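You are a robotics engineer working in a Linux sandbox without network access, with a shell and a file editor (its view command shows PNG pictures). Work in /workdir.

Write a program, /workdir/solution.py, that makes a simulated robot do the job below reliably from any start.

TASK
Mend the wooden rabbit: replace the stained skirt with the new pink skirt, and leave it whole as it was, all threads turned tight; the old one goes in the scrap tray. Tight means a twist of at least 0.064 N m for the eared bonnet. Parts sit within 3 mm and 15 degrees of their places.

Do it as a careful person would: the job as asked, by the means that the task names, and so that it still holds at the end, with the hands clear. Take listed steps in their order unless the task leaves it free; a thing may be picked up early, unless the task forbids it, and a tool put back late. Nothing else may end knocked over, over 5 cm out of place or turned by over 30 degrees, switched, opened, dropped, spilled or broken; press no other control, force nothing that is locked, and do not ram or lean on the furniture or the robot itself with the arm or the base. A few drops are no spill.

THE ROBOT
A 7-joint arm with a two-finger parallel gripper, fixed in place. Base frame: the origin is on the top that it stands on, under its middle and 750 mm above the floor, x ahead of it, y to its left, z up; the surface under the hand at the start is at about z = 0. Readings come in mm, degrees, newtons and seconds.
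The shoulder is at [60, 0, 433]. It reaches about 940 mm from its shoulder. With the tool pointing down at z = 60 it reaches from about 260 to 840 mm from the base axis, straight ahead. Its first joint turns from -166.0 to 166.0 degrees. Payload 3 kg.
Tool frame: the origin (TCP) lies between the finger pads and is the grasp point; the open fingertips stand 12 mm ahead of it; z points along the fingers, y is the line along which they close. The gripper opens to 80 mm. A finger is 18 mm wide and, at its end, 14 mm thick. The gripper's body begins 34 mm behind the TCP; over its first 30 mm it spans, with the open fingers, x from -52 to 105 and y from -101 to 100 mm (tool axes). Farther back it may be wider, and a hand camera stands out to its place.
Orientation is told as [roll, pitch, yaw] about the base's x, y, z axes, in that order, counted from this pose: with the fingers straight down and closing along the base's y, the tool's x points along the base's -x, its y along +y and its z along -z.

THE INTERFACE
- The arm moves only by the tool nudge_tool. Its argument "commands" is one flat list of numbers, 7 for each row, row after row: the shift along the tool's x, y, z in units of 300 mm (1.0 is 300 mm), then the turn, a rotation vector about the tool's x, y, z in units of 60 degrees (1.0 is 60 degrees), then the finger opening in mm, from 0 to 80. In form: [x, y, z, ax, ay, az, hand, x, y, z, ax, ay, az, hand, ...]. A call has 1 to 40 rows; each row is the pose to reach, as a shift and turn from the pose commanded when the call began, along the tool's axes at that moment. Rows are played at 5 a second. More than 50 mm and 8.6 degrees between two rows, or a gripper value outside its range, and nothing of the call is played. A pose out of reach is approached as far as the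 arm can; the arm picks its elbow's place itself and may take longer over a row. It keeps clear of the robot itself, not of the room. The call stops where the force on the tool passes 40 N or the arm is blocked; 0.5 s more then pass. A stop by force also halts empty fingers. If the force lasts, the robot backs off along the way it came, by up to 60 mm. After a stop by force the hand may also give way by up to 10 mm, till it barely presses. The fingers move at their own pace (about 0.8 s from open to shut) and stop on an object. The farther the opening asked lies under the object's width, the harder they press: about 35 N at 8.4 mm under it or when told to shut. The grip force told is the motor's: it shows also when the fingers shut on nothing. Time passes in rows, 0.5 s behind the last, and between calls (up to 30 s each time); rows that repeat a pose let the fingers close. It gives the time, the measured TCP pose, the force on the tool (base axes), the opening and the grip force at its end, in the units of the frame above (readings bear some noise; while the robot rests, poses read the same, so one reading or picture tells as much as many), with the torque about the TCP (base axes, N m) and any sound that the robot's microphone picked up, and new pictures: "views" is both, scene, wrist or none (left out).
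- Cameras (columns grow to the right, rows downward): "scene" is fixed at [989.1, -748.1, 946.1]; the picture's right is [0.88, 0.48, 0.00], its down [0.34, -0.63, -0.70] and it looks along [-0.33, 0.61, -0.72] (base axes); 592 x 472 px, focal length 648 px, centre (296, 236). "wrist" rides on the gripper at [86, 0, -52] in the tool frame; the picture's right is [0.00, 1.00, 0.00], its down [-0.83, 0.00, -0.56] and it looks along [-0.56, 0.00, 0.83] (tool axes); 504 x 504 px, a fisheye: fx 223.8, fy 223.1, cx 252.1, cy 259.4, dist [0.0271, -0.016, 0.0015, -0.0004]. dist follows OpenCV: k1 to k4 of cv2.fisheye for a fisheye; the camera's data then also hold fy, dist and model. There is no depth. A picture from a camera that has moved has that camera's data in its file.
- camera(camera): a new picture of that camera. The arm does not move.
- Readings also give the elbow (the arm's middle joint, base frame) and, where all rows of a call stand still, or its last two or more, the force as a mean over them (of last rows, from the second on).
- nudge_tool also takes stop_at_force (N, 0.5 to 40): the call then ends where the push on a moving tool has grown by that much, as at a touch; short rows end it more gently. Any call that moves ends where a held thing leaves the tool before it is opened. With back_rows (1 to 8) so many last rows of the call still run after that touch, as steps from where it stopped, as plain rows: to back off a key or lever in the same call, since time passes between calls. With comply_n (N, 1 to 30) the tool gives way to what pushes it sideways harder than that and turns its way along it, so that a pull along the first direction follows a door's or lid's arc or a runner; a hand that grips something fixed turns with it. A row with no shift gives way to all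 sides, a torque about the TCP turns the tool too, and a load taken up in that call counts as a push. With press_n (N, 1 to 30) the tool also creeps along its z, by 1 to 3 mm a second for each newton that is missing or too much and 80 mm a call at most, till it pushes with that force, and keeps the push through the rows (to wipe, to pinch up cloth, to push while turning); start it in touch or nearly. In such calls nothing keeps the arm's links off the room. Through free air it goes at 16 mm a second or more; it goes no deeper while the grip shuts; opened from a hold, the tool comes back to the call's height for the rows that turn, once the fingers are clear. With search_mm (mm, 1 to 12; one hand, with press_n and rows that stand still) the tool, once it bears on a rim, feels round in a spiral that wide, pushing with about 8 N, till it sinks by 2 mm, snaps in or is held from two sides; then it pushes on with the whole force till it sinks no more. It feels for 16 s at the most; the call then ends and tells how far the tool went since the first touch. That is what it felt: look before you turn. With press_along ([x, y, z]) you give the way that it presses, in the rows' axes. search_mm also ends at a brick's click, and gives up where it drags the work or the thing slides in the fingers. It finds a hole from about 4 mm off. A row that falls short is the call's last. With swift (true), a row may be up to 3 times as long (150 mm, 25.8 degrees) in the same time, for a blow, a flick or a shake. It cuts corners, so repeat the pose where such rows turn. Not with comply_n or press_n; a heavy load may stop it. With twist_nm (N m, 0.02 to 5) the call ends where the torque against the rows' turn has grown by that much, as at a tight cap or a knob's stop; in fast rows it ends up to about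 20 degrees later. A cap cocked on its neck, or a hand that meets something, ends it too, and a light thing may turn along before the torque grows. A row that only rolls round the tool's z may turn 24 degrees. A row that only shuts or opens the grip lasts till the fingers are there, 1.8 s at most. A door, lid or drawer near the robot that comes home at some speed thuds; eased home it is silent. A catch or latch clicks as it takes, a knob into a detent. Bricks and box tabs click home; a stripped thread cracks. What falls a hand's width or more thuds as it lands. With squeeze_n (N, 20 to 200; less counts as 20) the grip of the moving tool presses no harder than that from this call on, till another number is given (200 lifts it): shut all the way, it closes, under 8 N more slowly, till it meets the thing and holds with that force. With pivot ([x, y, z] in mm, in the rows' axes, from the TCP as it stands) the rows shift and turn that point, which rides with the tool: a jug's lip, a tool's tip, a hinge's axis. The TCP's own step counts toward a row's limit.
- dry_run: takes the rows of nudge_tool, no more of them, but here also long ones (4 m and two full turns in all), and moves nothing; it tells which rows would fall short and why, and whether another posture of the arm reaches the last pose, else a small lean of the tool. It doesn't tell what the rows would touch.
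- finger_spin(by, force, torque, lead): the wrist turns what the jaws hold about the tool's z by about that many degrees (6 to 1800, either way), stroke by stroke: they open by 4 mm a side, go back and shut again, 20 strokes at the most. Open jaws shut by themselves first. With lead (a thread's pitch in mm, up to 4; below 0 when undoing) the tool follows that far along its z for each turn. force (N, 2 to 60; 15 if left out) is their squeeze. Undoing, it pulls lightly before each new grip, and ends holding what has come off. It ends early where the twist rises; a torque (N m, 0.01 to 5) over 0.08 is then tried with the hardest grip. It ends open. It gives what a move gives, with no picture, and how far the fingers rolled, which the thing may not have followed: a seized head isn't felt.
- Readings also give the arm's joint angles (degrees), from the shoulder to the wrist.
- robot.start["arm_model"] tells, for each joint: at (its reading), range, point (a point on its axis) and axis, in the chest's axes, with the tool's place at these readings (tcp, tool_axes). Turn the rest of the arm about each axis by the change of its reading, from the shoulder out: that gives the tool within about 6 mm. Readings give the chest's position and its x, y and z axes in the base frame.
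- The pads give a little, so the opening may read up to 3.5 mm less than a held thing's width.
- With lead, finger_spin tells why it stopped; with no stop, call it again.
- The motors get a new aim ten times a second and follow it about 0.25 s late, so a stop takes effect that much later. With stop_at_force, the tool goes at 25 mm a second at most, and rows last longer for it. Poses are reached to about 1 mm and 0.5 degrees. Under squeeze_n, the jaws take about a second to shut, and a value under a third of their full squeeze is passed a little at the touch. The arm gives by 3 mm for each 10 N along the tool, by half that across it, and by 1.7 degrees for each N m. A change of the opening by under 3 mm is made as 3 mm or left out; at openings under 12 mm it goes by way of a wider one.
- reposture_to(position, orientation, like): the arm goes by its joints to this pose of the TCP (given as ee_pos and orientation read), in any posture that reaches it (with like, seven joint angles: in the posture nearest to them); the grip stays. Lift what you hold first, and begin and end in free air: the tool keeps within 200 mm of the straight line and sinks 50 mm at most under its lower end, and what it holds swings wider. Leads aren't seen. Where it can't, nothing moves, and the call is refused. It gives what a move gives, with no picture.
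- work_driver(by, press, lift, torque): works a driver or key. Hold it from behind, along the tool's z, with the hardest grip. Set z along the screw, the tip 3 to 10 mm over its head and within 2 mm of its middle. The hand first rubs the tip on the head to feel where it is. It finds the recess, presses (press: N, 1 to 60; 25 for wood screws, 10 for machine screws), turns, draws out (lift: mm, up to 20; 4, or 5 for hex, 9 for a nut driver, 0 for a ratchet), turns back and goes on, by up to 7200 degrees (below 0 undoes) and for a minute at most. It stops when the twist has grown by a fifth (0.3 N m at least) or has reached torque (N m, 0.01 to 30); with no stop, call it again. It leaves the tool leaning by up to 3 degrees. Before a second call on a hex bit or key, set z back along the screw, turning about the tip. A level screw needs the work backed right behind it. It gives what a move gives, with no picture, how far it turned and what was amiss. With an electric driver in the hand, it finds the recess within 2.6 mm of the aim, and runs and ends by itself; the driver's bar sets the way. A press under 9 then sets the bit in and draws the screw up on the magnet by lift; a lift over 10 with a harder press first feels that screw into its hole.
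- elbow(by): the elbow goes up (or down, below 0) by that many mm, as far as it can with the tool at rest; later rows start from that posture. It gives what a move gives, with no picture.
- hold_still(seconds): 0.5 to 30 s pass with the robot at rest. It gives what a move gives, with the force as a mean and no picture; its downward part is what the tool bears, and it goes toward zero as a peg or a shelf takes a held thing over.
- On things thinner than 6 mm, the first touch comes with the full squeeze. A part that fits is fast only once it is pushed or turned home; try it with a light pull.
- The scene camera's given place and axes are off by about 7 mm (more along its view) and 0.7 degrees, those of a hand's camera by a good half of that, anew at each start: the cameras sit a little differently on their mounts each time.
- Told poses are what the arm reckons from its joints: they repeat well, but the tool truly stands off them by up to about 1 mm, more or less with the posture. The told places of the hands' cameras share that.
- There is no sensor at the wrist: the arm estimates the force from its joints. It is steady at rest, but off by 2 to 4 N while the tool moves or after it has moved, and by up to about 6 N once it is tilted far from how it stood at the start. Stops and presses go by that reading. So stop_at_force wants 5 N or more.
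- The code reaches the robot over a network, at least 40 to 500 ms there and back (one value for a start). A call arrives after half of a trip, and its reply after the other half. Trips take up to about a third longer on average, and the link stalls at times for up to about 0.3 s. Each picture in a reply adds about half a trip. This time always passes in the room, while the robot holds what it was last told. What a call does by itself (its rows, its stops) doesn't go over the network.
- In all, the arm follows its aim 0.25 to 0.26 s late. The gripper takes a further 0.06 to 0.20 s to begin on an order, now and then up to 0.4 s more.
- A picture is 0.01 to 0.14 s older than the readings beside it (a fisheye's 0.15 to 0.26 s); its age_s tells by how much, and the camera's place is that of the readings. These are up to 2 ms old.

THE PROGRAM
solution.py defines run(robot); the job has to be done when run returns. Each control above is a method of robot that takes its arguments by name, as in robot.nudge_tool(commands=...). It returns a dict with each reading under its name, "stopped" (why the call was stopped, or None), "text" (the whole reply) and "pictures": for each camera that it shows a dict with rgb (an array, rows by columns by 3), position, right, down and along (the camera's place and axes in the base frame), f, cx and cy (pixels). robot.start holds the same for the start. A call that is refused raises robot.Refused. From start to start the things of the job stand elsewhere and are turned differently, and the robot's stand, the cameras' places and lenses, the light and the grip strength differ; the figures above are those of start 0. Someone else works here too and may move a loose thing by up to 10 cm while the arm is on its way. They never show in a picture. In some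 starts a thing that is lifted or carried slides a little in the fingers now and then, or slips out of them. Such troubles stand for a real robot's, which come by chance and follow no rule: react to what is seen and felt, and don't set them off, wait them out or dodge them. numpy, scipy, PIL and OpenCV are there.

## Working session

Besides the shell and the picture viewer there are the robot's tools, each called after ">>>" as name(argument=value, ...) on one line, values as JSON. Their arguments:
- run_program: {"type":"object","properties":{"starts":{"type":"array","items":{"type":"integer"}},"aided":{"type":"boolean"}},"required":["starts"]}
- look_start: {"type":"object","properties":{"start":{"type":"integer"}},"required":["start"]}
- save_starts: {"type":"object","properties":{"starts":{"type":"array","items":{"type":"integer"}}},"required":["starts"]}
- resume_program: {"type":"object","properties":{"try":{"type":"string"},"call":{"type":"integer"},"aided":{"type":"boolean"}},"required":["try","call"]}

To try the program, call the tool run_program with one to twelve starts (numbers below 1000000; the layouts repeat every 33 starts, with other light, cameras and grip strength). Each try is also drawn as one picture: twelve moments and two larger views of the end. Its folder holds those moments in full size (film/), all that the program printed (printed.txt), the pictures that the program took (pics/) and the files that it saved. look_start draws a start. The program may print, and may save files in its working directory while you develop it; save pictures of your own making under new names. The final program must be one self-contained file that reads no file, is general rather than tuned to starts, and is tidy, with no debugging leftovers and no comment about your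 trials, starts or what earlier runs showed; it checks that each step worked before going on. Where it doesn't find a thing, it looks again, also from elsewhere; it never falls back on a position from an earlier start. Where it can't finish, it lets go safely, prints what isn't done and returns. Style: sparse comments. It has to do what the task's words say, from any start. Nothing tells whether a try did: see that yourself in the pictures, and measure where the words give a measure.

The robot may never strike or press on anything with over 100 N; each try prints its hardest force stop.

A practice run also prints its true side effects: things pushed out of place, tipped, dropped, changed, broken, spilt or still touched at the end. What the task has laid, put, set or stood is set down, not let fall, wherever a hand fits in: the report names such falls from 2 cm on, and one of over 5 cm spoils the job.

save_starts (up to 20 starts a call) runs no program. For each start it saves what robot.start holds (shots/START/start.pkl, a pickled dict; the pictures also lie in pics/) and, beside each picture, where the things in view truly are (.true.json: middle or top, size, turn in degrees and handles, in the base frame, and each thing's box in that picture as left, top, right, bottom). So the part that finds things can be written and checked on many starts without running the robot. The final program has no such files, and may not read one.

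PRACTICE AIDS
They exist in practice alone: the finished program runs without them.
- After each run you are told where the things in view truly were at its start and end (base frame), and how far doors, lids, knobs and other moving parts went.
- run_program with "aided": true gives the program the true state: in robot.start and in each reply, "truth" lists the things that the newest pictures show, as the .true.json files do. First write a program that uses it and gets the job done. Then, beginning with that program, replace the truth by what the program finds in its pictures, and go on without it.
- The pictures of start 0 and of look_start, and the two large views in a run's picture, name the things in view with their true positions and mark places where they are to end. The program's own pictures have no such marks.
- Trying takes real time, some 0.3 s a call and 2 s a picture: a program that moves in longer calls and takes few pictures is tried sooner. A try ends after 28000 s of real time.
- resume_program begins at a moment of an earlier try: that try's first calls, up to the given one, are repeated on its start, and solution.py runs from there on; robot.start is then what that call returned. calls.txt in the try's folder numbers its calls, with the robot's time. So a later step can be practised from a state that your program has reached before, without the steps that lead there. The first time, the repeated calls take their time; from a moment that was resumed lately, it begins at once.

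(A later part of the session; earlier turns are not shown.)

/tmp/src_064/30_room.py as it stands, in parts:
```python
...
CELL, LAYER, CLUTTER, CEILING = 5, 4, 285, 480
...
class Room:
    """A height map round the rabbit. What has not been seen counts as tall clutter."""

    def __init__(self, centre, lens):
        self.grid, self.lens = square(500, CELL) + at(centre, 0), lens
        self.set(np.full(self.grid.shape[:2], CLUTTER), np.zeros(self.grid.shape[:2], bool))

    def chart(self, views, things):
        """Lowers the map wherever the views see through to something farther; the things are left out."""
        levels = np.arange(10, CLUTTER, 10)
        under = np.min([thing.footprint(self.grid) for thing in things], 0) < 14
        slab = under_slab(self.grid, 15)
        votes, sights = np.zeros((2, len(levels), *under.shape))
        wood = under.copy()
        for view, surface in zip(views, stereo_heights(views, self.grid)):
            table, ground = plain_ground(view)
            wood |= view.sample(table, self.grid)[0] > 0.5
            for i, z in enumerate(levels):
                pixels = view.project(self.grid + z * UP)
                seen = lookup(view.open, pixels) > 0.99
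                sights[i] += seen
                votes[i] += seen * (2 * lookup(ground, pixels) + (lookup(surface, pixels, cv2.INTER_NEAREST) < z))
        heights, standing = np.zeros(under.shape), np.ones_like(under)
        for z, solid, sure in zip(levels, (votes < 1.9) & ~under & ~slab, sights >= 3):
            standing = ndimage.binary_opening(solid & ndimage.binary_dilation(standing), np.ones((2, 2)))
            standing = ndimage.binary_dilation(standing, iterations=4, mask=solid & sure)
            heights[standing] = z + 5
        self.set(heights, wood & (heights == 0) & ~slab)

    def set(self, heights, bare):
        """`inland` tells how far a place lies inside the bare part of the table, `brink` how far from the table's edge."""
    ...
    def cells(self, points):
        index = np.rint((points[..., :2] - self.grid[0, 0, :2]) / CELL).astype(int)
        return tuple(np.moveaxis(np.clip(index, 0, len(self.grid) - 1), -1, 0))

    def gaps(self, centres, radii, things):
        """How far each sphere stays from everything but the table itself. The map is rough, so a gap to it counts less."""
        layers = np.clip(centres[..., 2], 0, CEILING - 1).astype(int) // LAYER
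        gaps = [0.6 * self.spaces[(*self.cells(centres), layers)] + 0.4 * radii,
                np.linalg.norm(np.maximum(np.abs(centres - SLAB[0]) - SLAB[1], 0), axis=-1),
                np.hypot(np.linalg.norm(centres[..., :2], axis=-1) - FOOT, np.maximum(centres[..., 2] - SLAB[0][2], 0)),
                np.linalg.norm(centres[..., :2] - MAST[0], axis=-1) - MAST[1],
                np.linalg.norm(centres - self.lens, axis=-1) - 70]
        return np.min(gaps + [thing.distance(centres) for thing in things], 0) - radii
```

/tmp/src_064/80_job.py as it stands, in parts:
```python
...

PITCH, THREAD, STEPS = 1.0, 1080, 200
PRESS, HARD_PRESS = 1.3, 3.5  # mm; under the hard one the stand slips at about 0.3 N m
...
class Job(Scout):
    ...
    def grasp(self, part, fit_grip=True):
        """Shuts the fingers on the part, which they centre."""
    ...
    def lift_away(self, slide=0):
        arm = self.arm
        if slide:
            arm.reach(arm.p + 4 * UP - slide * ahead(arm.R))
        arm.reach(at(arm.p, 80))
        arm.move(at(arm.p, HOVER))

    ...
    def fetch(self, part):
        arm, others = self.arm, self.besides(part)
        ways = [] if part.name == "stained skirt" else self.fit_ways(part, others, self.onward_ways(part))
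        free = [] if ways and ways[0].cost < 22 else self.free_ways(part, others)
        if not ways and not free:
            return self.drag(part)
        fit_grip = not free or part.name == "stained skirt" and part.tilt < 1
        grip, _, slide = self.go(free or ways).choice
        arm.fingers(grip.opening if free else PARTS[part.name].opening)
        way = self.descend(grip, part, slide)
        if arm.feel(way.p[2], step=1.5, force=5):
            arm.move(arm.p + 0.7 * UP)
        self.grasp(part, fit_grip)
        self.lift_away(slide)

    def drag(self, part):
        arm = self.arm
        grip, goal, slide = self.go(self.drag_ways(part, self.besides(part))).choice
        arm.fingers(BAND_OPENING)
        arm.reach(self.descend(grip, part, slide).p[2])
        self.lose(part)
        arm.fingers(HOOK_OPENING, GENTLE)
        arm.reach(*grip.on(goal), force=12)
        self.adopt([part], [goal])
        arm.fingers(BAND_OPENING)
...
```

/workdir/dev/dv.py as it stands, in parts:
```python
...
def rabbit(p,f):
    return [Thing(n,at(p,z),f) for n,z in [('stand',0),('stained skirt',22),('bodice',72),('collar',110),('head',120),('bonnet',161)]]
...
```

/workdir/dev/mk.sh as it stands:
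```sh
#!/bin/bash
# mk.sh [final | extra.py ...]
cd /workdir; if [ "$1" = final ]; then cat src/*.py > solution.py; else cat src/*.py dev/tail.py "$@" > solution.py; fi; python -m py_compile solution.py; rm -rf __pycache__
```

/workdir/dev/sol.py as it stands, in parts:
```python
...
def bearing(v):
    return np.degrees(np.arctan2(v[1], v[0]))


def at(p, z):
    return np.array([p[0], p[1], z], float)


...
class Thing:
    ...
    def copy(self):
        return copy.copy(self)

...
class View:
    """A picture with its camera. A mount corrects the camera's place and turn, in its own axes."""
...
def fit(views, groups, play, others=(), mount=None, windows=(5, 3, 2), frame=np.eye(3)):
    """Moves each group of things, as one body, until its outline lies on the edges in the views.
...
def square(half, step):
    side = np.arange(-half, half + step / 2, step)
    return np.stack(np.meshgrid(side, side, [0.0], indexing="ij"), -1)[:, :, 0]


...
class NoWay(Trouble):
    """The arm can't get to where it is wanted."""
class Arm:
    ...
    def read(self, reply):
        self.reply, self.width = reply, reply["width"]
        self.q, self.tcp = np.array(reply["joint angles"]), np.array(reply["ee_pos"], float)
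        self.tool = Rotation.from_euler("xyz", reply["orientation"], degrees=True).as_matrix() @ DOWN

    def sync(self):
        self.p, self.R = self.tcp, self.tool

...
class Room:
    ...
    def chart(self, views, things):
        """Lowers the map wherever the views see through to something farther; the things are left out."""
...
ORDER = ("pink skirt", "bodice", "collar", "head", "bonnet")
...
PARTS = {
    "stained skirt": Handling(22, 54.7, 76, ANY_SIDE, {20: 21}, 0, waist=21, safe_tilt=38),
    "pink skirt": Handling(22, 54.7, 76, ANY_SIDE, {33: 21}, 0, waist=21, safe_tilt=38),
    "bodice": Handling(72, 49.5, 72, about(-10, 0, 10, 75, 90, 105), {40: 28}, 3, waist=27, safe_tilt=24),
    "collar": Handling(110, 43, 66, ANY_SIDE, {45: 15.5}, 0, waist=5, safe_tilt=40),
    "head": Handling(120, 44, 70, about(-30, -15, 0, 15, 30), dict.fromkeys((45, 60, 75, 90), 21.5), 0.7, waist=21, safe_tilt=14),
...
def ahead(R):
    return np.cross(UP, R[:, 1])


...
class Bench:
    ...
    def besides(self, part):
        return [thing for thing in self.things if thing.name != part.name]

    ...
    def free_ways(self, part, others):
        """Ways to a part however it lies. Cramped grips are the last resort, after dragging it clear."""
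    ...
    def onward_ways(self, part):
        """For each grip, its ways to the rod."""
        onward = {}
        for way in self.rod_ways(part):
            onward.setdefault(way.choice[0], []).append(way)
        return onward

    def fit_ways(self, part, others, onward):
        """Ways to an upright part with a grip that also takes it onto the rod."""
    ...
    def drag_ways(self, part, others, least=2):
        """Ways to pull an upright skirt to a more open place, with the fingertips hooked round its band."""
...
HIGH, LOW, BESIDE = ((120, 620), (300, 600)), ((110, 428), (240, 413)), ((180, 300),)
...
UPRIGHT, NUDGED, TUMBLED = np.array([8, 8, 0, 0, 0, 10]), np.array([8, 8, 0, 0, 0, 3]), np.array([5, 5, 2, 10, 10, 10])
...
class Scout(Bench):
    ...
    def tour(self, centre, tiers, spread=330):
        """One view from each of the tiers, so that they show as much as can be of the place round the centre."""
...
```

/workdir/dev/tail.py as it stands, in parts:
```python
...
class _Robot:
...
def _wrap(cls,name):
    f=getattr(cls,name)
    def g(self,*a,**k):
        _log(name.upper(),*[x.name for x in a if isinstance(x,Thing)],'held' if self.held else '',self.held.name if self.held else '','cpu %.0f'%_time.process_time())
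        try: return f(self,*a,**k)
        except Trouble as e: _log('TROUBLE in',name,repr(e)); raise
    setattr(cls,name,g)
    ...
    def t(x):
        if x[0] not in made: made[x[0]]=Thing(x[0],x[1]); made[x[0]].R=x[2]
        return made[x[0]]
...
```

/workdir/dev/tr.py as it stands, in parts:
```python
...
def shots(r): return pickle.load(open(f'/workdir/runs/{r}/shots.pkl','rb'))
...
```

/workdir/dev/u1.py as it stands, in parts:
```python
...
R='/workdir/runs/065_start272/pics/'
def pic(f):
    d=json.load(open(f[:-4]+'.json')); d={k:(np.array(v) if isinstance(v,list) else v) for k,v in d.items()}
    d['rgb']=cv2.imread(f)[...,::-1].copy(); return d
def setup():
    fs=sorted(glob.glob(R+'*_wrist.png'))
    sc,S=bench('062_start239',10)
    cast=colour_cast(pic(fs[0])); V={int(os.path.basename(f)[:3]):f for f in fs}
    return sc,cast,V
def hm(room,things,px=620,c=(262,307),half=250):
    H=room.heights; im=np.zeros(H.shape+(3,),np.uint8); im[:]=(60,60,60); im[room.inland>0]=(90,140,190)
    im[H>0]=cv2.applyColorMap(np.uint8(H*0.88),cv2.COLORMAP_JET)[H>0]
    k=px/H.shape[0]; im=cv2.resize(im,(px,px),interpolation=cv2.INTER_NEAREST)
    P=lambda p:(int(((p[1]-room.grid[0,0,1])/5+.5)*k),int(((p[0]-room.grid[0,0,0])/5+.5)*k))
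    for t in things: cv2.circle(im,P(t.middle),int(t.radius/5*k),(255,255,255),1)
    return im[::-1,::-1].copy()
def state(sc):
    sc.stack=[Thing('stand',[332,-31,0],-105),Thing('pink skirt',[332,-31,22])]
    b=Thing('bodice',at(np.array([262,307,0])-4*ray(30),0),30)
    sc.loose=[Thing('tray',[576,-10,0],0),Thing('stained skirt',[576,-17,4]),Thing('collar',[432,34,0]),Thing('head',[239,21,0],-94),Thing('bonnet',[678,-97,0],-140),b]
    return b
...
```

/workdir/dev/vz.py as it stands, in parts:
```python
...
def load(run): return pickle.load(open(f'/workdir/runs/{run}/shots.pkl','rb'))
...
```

```bash
cd /workdir; python - <<'E'
p='src/30_room.py'; s=open(p).read()
s=s.replace('''    """A height map round the rabbit. What has not been seen counts as tall clutter."""
''','''    """A height map round the rabbit. What has not been seen counts as tall clutter, which `leeway` shrinks by some mm."""
''')
s=s.replace('''self.grid, self.lens = square(500, CELL) + at(centre, 0), lens''','''self.grid, self.lens, self.leeway = square(500, CELL) + at(centre, 0), lens, 0''')
s=s.replace('''        wood = under.copy()
''','''        wood = under | (self.inland > 0)
''')
s=s.replace('''            heights[standing] = z + 5
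''','''            heights[standing] = z + 5
        heights = np.minimum(heights, self.heights)
''')
s=s.replace('''[0.6 * self.spaces[(*self.cells(centres), layers)] + 0.4 * radii,''','''[0.6 * (self.spaces[(*self.cells(centres), layers)] + self.leeway) + 0.4 * radii,''')
open(p,'w').write(s)
E
cat dev/tr.py | head -8; grep -n "import\|exec" dev/vz.py dev/lib.py dev/dv.py | head; cd dev; cat > u3.py <<'E'
from u1 import *
sc,cast,V=setup(); b=state(sc)
(g,h1,b1),(g,h2,b2)=pickle.load(open('/tmp/rooms272.pkl','rb'))
sc.room.grid=g
def info(W):
    if not W: return 'none'
    w=W[0]; g=w.choice[0]; return '%4.1f(%d) s%d head %.0f dip %.0f open %.0f'%(w.cost,len(W),w.choice[2],bearing(ahead(w.R[0])),np.degrees(np.arctan2(-w.R[0][2,2],w.R[0][2,0])),g.opening)
r=Room(np.zeros(3),np.zeros(3)); print('empty inland max',r.inland.max(), r.heights.dtype)
for name,h,bb in (('old',h1,b1),('min',np.minimum(h1,h2),b1|b2)):
  for lw in (4,8,12):
    sc.room.set(h.copy(),bb); sc.room.leeway=lw; o=sc.besides(b); t=time.time()
    print(name,lw,'fit',info(sc.fit_ways(b,o,sc.onward_ways(b))),'free',info(sc.free_ways(b,o)),'%.0fs'%(time.time()-t),flush=True)
E
timeout 500 python u3.py 2>&1 | tail -18 | cut -c1-300
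```

```text
from dv import *
def shots(r): return pickle.load(open(f'/workdir/runs/{r}/shots.pkl','rb'))
if __name__=='__main__':
  for r in sys.argv[1:]:
    S=shots(r); last={}; print('==',r)
    for i,s in enumerate(S['shots']):
        for t in s['truth'] or []:
            if t['name'] in('rabbit stand','eared bonnet'):
dev/vz.py:1:import numpy as np, cv2, pickle, json, sys
dev/lib.py:1:import glob,pickle,json,time,sys
dev/lib.py:5:from sol import *
dev/lib.py:6:import sol
dev/dv.py:1:import sys; sys.path.insert(0,'/workdir/dev')
dev/dv.py:2:from lib import *
dev/dv.py:3:from vz import load,out,tile
empty inland max -5.0 int64
old 4 fit none free none 5s
old 8 fit none free none 5s
old 12 fit none free none 5s
min 4 fit none free none 5s
min 8 fit none free 26.3(15) s0 head 91 dip 34 open 58 4s
min 12 fit none free 23.8(25) s0 head 91 dip 34 open 58 5s
```

>>> save_starts(starts=[272])

```text
shots/272: start.pkl, pics/000_scene.true.json, pics/000_wrist.true.json
```

```bash
cd /workdir; python - <<'E'
p='src/80_job.py'; s=open(p).read()
s=s.replace('''        if not ways and not free:
            return self.drag(part)
''','''        if not ways and not free:
            return self.drag(part) if self.drag_ways(part, others) else self.look_closer(part)
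''')
s=s.replace('''        self.grasp(part, fit_grip)
        self.lift_away(slide)
''','''        self.grasp(part, fit_grip)
        self.lift_away(slide)
        self.room.leeway = 0

    def look_closer(self, part):
        """Maps the place round a part that seems hemmed in; the guarded hand may then come ever nearer to the clutter."""
        if self.room.leeway >= LEEWAY:
            raise NoWay(f"the {part.name} is out of reach")
        if not self.room.leeway:
            self.room.chart(self.tour(at(part.middle, 0), (HIGH,) * 3 + (LOW,) * 4, 200), self.things)
        self.room.leeway += LEEWAY / 3
''')
s=s.replace('''PITCH, THREAD, STEPS = 1.0, 1080, 200''','''PITCH, THREAD, STEPS, LEEWAY = 1.0, 1080, 200, 12''')
open(p,'w').write(s)
E
cat dev/plan.py; cd dev; cat > u4.py <<'E'
from u1 import *
sc,cast,V=setup()
start=pickle.load(open('/workdir/shots/272/start.pkl','rb')); start.pop('truth',None)
ns=list(V)[:11]; mount=np.zeros(6)
views=[View(pic(V[n]),cast) for n in ns]
rabbit=[Thing('stand',[332,-31,0],-106)]+[Thing(n,[332,-31,PARTS[n].seat],-106) for n in ('stained skirt',*ORDER[1:])]
pink,tray=Thing('pink skirt',[261,160,0]),Thing('tray',[575,-10,0])
print(fit(views[:8],[rabbit,[pink],[tray]],UPRIGHT,mount=mount,windows=(8,5,4,3,2)),mount)
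room=Room(rabbit[0].p,sc.room.lens); room.chart(views[:8],[rabbit[0],pink,tray])
print(fit(views,[rabbit,[pink],[tray]],UPRIGHT,mount=mount,windows=(5,3,2,2)),mount,rabbit[0].p)
state(sc); t=lambda x:(x.name,x.p.copy(),x.R.copy())
st=dict(n=584,stack=[t(x) for x in sc.stack],loose=[t(x) for x in sc.loose],held=None,grip=None,lost=[],wrong=None,
  flags=dict(heading=-106,turns=0,upset=False,fit_grip=False,tight=False,unchecked=False),arm=(76,-1,mount,None,None))
pickle.dump(dict(shots=[],room=(room.grid,room.heights,room.inland>0),start=start,states=[st]),open('/workdir/runs/065_start272/shots.pkl','wb'))
out(hm(room,sc.things),'m')
E
timeout 500 python u4.py 2>&1 | tail -5 | cut -c1-300
cat > res272.py <<'E'
_RESUME=('065_start272',584)
_unpack0=_unpack
def _unpack(j,D,n):
    _unpack0(j,D,n); j.arm.sync()
_wrap(Job,'look_closer')
E
cd ..; dev/mk.sh dev/res272.py
```

```text
_PLAN={}
_HANG=set()
_hook0=_HOOK
def _HOOK(j):
    if _START in _HANG:
        if j.stack and not _S.get('hang'): _S['hang']=1; j.turns=THREAD-200
        if j.stack and len(j.stack)<5: return False
    return _hook0(j)
_hangs=Scout.hangs
def _hangs2(self):
    views=[]; look=self.look
    self.look=lambda: views.append(look()) or views[-1]
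    r=_hangs(self); del self.look
    a,b=views; grid=square(72,3)+at(self.stand.p,9); before=a.sample(a.likeness(GREEN),grid)[0]
    _log('HANGS',r,[round(float(np.abs(b.sample(b.likeness(GREEN),grid+s)[0]-before).sum())) for s in (0,b.origin-a.origin)]); return r
Scout.hangs=_hangs2
_note0=_note; _YARN=[]
def _note(reply):
    r=_note0(reply)
    for t in reply.get('truth') or []:
        if ('yarn' in t['name'] or 'basket' in t['name'] or 'rabbit doll' in t['name']) and 'centre' in t:
            c=np.array(t['centre'][:3],float); same=[y for y in _YARN if y[0]==t['name'] and np.linalg.norm(y[1]-c)<45]
            if not same: _YARN.append([t['name'],c])
            elif np.linalg.norm(same[0][1]-c)>2.5: _log('MOVED',t['name'],same[0][1],c); same[0][1]=c
    return r
[0.88 0.92 0.89] [ 0.4  -3.37 -5.34 -0.28 -0.43 -0.12]
[0.87 0.92 0.88] [-0.05 -3.7  -4.79 -0.25 -0.45 -0.16] [331.09 -30.95   0.  ]
```

>>> resume_program(try="065_start272", call=584, aided=true)

```text
start 272: the program ran to its end; ended at 2042 s after 447 calls; force stops 0; side effects: none; picture: runs/067_start272/film.png
truly, at the start (base frame, mm): rabbit stand middle [332.0, -31.0, 86.0], turned -16.0 degrees; pink skirt middle [261.0, 160.0, 25.0], turned 66.0 degrees; blue bodice middle [331.0, -34.0, 91.0], turned -16.0 degrees; ruff collar middle [332.0, -31.0, 115.0], turned -16.0 degrees; wooden rabbit head middle [331.0, -34.0, 140.0], turned -16.0 degrees; eared bonnet middle [332.0, -31.0, 194.0], turned -16.0 degrees; stained skirt middle [332.0, -31.0, 47.0], turned -16.0 degrees; scrap tray top [575.0, -10.0, 4.0], turned 0.0 degrees; scrap tray middle [575.0, -10.0, 11.0], turned 0.0 degrees; ball of yarn middle [451.0, 202.0, 49.0], turned -173.0 degrees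; ball of yarn middle [517.0, 270.0, 104.0], turned -160.0 degrees
truly, at the end (base frame, mm): rabbit stand middle [331.0, -32.0, 86.0], turned -25.0 degrees; pink skirt middle [331.0, -32.0, 47.0], turned -105.0 degrees; blue bodice middle [330.0, -36.0, 91.0], turned -25.0 degrees; ruff collar middle [331.0, -32.0, 115.0], turned -159.0 degrees; wooden rabbit head middle [330.0, -35.0, 140.0], turned -25.0 degrees; eared bonnet middle [331.0, -32.0, 194.0], turned -26.0 degrees; stained skirt middle [576.0, -17.0, 29.0], turned -74.0 degrees; scrap tray top [576.0, -10.0, 4.0], turned 0.0 degrees; scrap tray middle [576.0, -10.0, 11.0], turned 0.0 degrees
truly, parts that move: doll ear turns from -60 (shut) to 60 (open) degrees: 0.1 at the start, 0.1 to 0.1 on the way, 0.1 at the end; far doll arm turns from -40 (shut) to 170 (open) degrees: 0 at the start, -1.2 to 1 on the way, -1.2 at the end; doll ear turns from -60 (shut) to 60 (open) degrees: 0.1 at the start, 0.1 to 0.1 on the way, 0.1 at the end; doll ear turns from -60 (shut) to 60 (open) degrees: 0.1 at the start, 0.1 to 0.1 on the way, 0.1 at the end; near doll arm turns from -40 (shut) to 170 (open) degrees: 0 at the start, 0 to 0 on the way, 0 at the end; doll leg turns from -12 (shut) to 85 (open) degrees: -0.1 at the start, -0.1 to -0.1 on the way, -0.1 at the end
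Setback: the bodice is not where it was.
Setback: the arm finds no clear way.
```

```bash
cd /workdir; grep -v "^ *[0-9]*     #\|match\|step at" runs/067_start272/log.txt | cut -c1-170 | head -60; grep -n "FSTOP" runs/067_start272/log.txt | head -8 | cut -c1-190
```

```text
 1154 FETCH bodice   cpu 15
 1154 LOOK_CLOSER bodice   cpu 19
 1175   went way 17 of 917 cost -4.8 heading -150 dip 60 dq [0 0 0 0 0 0 0]
 1178   went way 583 of 917 cost -7.1 heading -30 dip 55 dq [0 0 0 0 0 0 0]
 1182   went way 237 of 917 cost -6.3 heading -30 dip 90 dq [-1  0  0  0  0  0  0]
 1186   went way 638 of 917 cost -5.6 heading 90 dip 90 dq [-2  2  1  0  2 -1 -1]
 1189   went way 617 of 917 cost -4.4 heading 30 dip 90 dq [-2  2  2  0  2 -1 -2]
 1194   went way 679 of 917 cost -4.7 heading -90 dip 60 dq [ 4  0 -3  0  0  0  0]
 1197   went way 624 of 917 cost -4.8 heading -120 dip 60 dq [ 5  0 -6  0  0  0  0]
 1198 FETCH bodice   cpu 32
 1218   went way 0 of 219 cost 15.8 heading -115 dip 110 dq [-1  0  0  0  0  1  0]
 1220 TROUBLE in fetch Trouble('the bodice is not where it was')
 1220 RECOVER   cpu 37
 1226 FIND bodice   cpu 37
 1232   went way 105 of 521 cost -3.4 heading -90 dip 60 dq [ 0 -1  0  0  1  0 -1]
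 1236   went way 352 of 521 cost -5.9 heading 150 dip 55 dq [-1  1  2  0 -1  0  1]
 1240   went way 219 of 521 cost -5.2 heading 180 dip 60 dq [ 2  0 -2  0  0  0  0]
 1241   locate 1.47 0s stand at [332 -31   0] err [-0.2 -0.   0. ] f -105 df -0 tilt 0/0
 1241   seated 0.00 1s bodice at [332 -31  71] err [  69.8 -337.9   70.7] f 30 df 13 tilt 0/180
 1246   went way 16 of 233 cost -3.7 heading -150 dip 60 dq [ 1  0 -1  0  1  0  0]
 1251   went way 26 of 233 cost -3.9 heading -120 dip 90 dq [ 1  0 -1  0  1  0 -1]
 1254   went way 115 of 233 cost -3.3 heading -60 dip 105 dq [ 0  0  0  0  1  0 -1]
 1258   went way 72 of 233 cost -2.9 heading -90 dip 90 dq [0 0 0 0 0 0 0]
 1259   lying 1.19 19s bodice at [265 308  39] err [2.9 2.  0.8] f 30 df -178 tilt 178/180
 1259 FETCH bodice   cpu 70
 1259 LOOK_CLOSER bodice   cpu 73
 1259 FETCH bodice   cpu 76
 1291   went way 0 of 118 cost 28.5 heading -115 dip 110 dq [ 0  0  0  0  1  0 -1]
 1294   locate 1.39 0s bodice at [265 308  39] err [3.2 2.1 0.8] f 30 df -179 tilt 178/180
 1299   locate 1.23 0s bodice at [266 308  39] err [3.4 1.9 0.8] f 30 df -177 tilt 178/180
 1310 PARK held bodice cpu 79
 1312   check_grip 0.00 4s bodice at [265 308 164] err [-0.5  3.   0.4] f 25 df -172 tilt 178/177
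 1374   went way 0 of 9 cost 9.1 heading 180 dip 31 dq [ 1  0 -1  0  0  0  0]
 1375   check_grip 0.00 4s bodice at [ 429 -103  149] err [ 1.   1.4 -3. ] f -16 df 120 tilt 103/103
 1396 FIND bodice   cpu 105
 1398   went way 0 of 611 cost -3.8 heading 180 dip 55 dq [0 0 0 0 0 0 0]
 1402   went way 179 of 611 cost -5.8 heading 60 dip 55 dq [-3  0  3  0  0  0  0]
 1405   went way 202 of 611 cost -5.2 heading 120 dip 60 dq [-2  0  2  0  0  0  0]
 1406   locate 1.51 0s stand at [331 -32   0] err [-1.1 -1.2  0. ] f -105 df -0 tilt 0/0
 1406   seated 0.00 1s bodice at [331 -32  71] err [-82.1  72.7  68.5] f -11 df -9 tilt 0/90
 1411   went way 47 of 771 cost -3.8 heading 120 dip 60 dq [0 0 0 0 0 0 0]
 1416   went way 429 of 771 cost -5.7 heading 30 dip 90 dq [0 0 0 0 0 0 0]
 1424   went way 299 of 771 cost -4.1 heading -90 dip 90 dq [ 1  0 -1  0  1  0 -1]
 1430   went way 530 of 771 cost -4.5 heading 120 dip 105 dq [ 0  0  1 -1 -4  0  4]
 1431   lying 1.34 22s bodice at [ 431 -110   18] err [-0.8 -2.2 -3.3] f -11 df 93 tilt 91/90
 1431 FETCH bodice   cpu 132
 1463   went way 0 of 329 cost 5.0 heading 171 dip 110 dq [ 1  0 -1  0  0 -1  0]
 1464   locate 1.54 0s bodice at [ 431 -111   18] err [-0.4 -3.  -3.3] f -11 df 92 tilt 91/90
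 1470   locate 1.43 0s bodice at [ 432 -111   18] err [ 0.2 -3.1 -3.3] f -11 df 92 tilt 91/90
 1482 PARK held bodice cpu 133
 1484   check_grip 0.00 4s bodice at [ 432 -111  152] err [ 1.4  2.2 -2.6] f -14 df 95 tilt 91/89
 1512   went way 0 of 583 cost 12.8 heading 71 dip 27 dq [ 1 -1 -1  0  3  1 -2]
 1514   check_grip 1.00 4s bodice at [440 -91 124] err [ 3.1 -0.1  7.4] f -75 df -1 tilt 3/12
 1532 FIND bodice   cpu 144
 1535   went way 10 of 618 cost -3.7 heading 150 dip 60 dq [ 2  0 -3  0  0  0  0]
 1538   went way 186 of 618 cost -5.9 heading -120 dip 55 dq [-2  1  2  0 -1  0  1]
 1541   went way 32 of 618 cost -4.7 heading -150 dip 60 dq [-2  1  2  0 -1  0  0]
 1542   locate 1.52 0s stand at [331 -32   0] err [-0.9 -1.1  0. ] f -105 df -1 tilt 0/0
 1542   seated 0.00 1s bodice at [331 -32  70] err [-99.7  60.9  70. ] f -76 df 64 tilt 0/0
 1547   went way 5 of 778 cost -3.8 heading 150 dip 60 dq [-1  0  1  0 -1  0  0]
111: 1391     #674 nudge 40 f5 [416.4, -101.1, 25.2] F [1.6, 0.0, 1.0] Tz -0.11 w 44.4 [-27  56  15 108 -23  79   6] stopped in row 34: FSTOP
188: 1526     #740 nudge 20 f5 [442.5, -90.2, 30.1] F [2.0, 1.1, 0.0] Tz 0.22 w 41.3 [-88  66  42 134  21  31  34] stopped in row 7: FSTOP
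189: 1527     #741 nudge 16 f5 [442.5, -90.3, 30.1] F [1.8, 0.9, 0.1] Tz 0.23 w 41.0 [-88  66  42 134  21  31  34] stopped in row 3: FSTOP
263: 1635     #801 nudge 18 f5 [332.8, -31.6, 100.4] F [0.4, 0.8, 1.0] Tz 0.25 w 33.6 [-13  30   0 141  13  59   3] stopped in row 6: FSTOP
320: 1717     #849 nudge 18 f5 [332.8, -31.1, 125.8] F [1.4, -0.3, 0.4] Tz 0.11 w 42.2 [-100   48   61  157  134    3  -47] stopped in row 5: FSTOP
369: 1782     #889 nudge 18 f5 [332.4, -31.5, 141.8] F [-0.9, -1.6, 2.9] Tz -0.09 w 43.0 [  3  15   6 156 -47  51  -8] stopped in row 7: FSTOP
442: 1877     #947 nudge 11 f5 [332.0, -31.0, 202.2] F [2.2, 0.9, 0.7] Tz 0.03 w 5.8 [  52   20  -70  152 -137  -28  -41] stopped in row 10: FSTOP
443: 1878     #948 nudge 14 f5 [332.1, -31.0, 202.2] F [2.0, 0.5, 0.3] Tz -0.02 w 5.8 [  52   20  -70  152 -137  -28  -41] stopped in row 2: FSTOP
```

View /workdir/runs/067_start272/film.png

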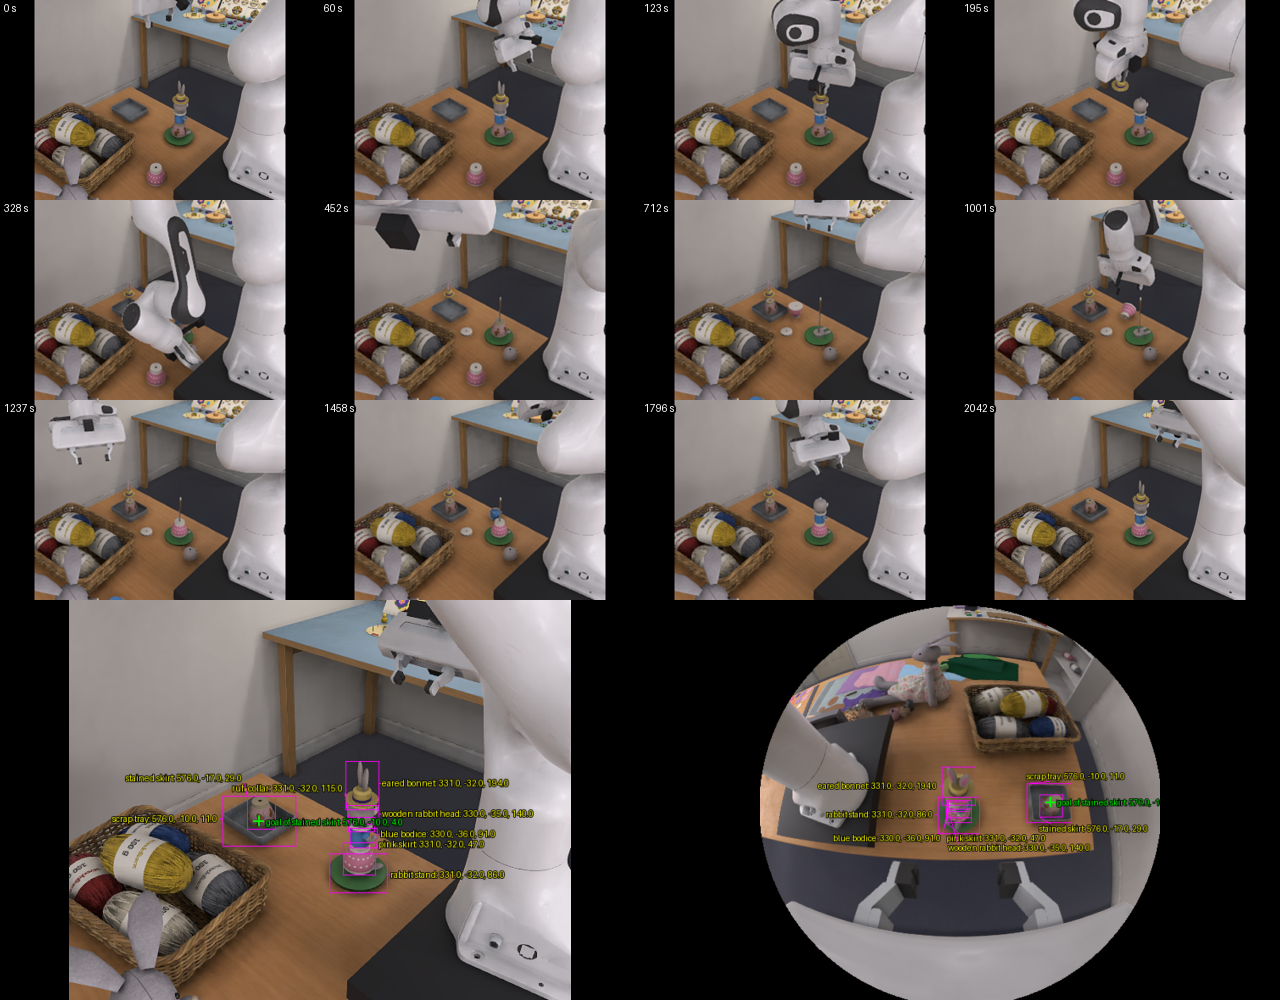

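```bash
cd /workdir; dev/mk.sh final; rm -rf /tmp/src_068; cp -r src /tmp/src_068; cp solution.py /tmp/solution_068.py; diff /tmp/solution_064.py solution.py; grep -n "truth\|_RESUME\|open(\|pickle" solution.py | head
```

```text
829c829
<     """A height map round the rabbit. What has not been seen counts as tall clutter."""
---
>     """A height map round the rabbit. What has not been seen counts as tall clutter, which `leeway` shrinks by some mm."""
832c832
<         self.grid, self.lens = square(500, CELL) + at(centre, 0), lens
---
>         self.grid, self.lens, self.leeway = square(500, CELL) + at(centre, 0), lens, 0
841c841
<         wood = under.copy()
---
>         wood = under | (self.inland > 0)
854a855
>         heights = np.minimum(heights, self.heights)
875c876
<         gaps = [0.6 * self.spaces[(*self.cells(centres), layers)] + 0.4 * radii,
---
>         gaps = [0.6 * (self.spaces[(*self.cells(centres), layers)] + self.leeway) + 0.4 * radii,
1664c1665
< PITCH, THREAD, STEPS = 1.0, 1080, 200
---
> PITCH, THREAD, STEPS, LEEWAY = 1.0, 1080, 200, 12
1826c1827
<             return self.drag(part)
---
>             return self.drag(part) if self.drag_ways(part, others) else self.look_closer(part)
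1834a1836,1844
>         self.room.leeway = 0
> 
>     def look_closer(self, part):
>         """Maps the place round a part that seems hemmed in; the guarded hand may then come ever nearer to the clutter."""
>         if self.room.leeway >= LEEWAY:
>             raise NoWay(f"the {part.name} is out of reach")
>         if not self.room.leeway:
>             self.room.chart(self.tour(at(part.middle, 0), (HIGH,) * 3 + (LOW,) * 4, 200), self.things)
>         self.room.leeway += LEEWAY / 3
```

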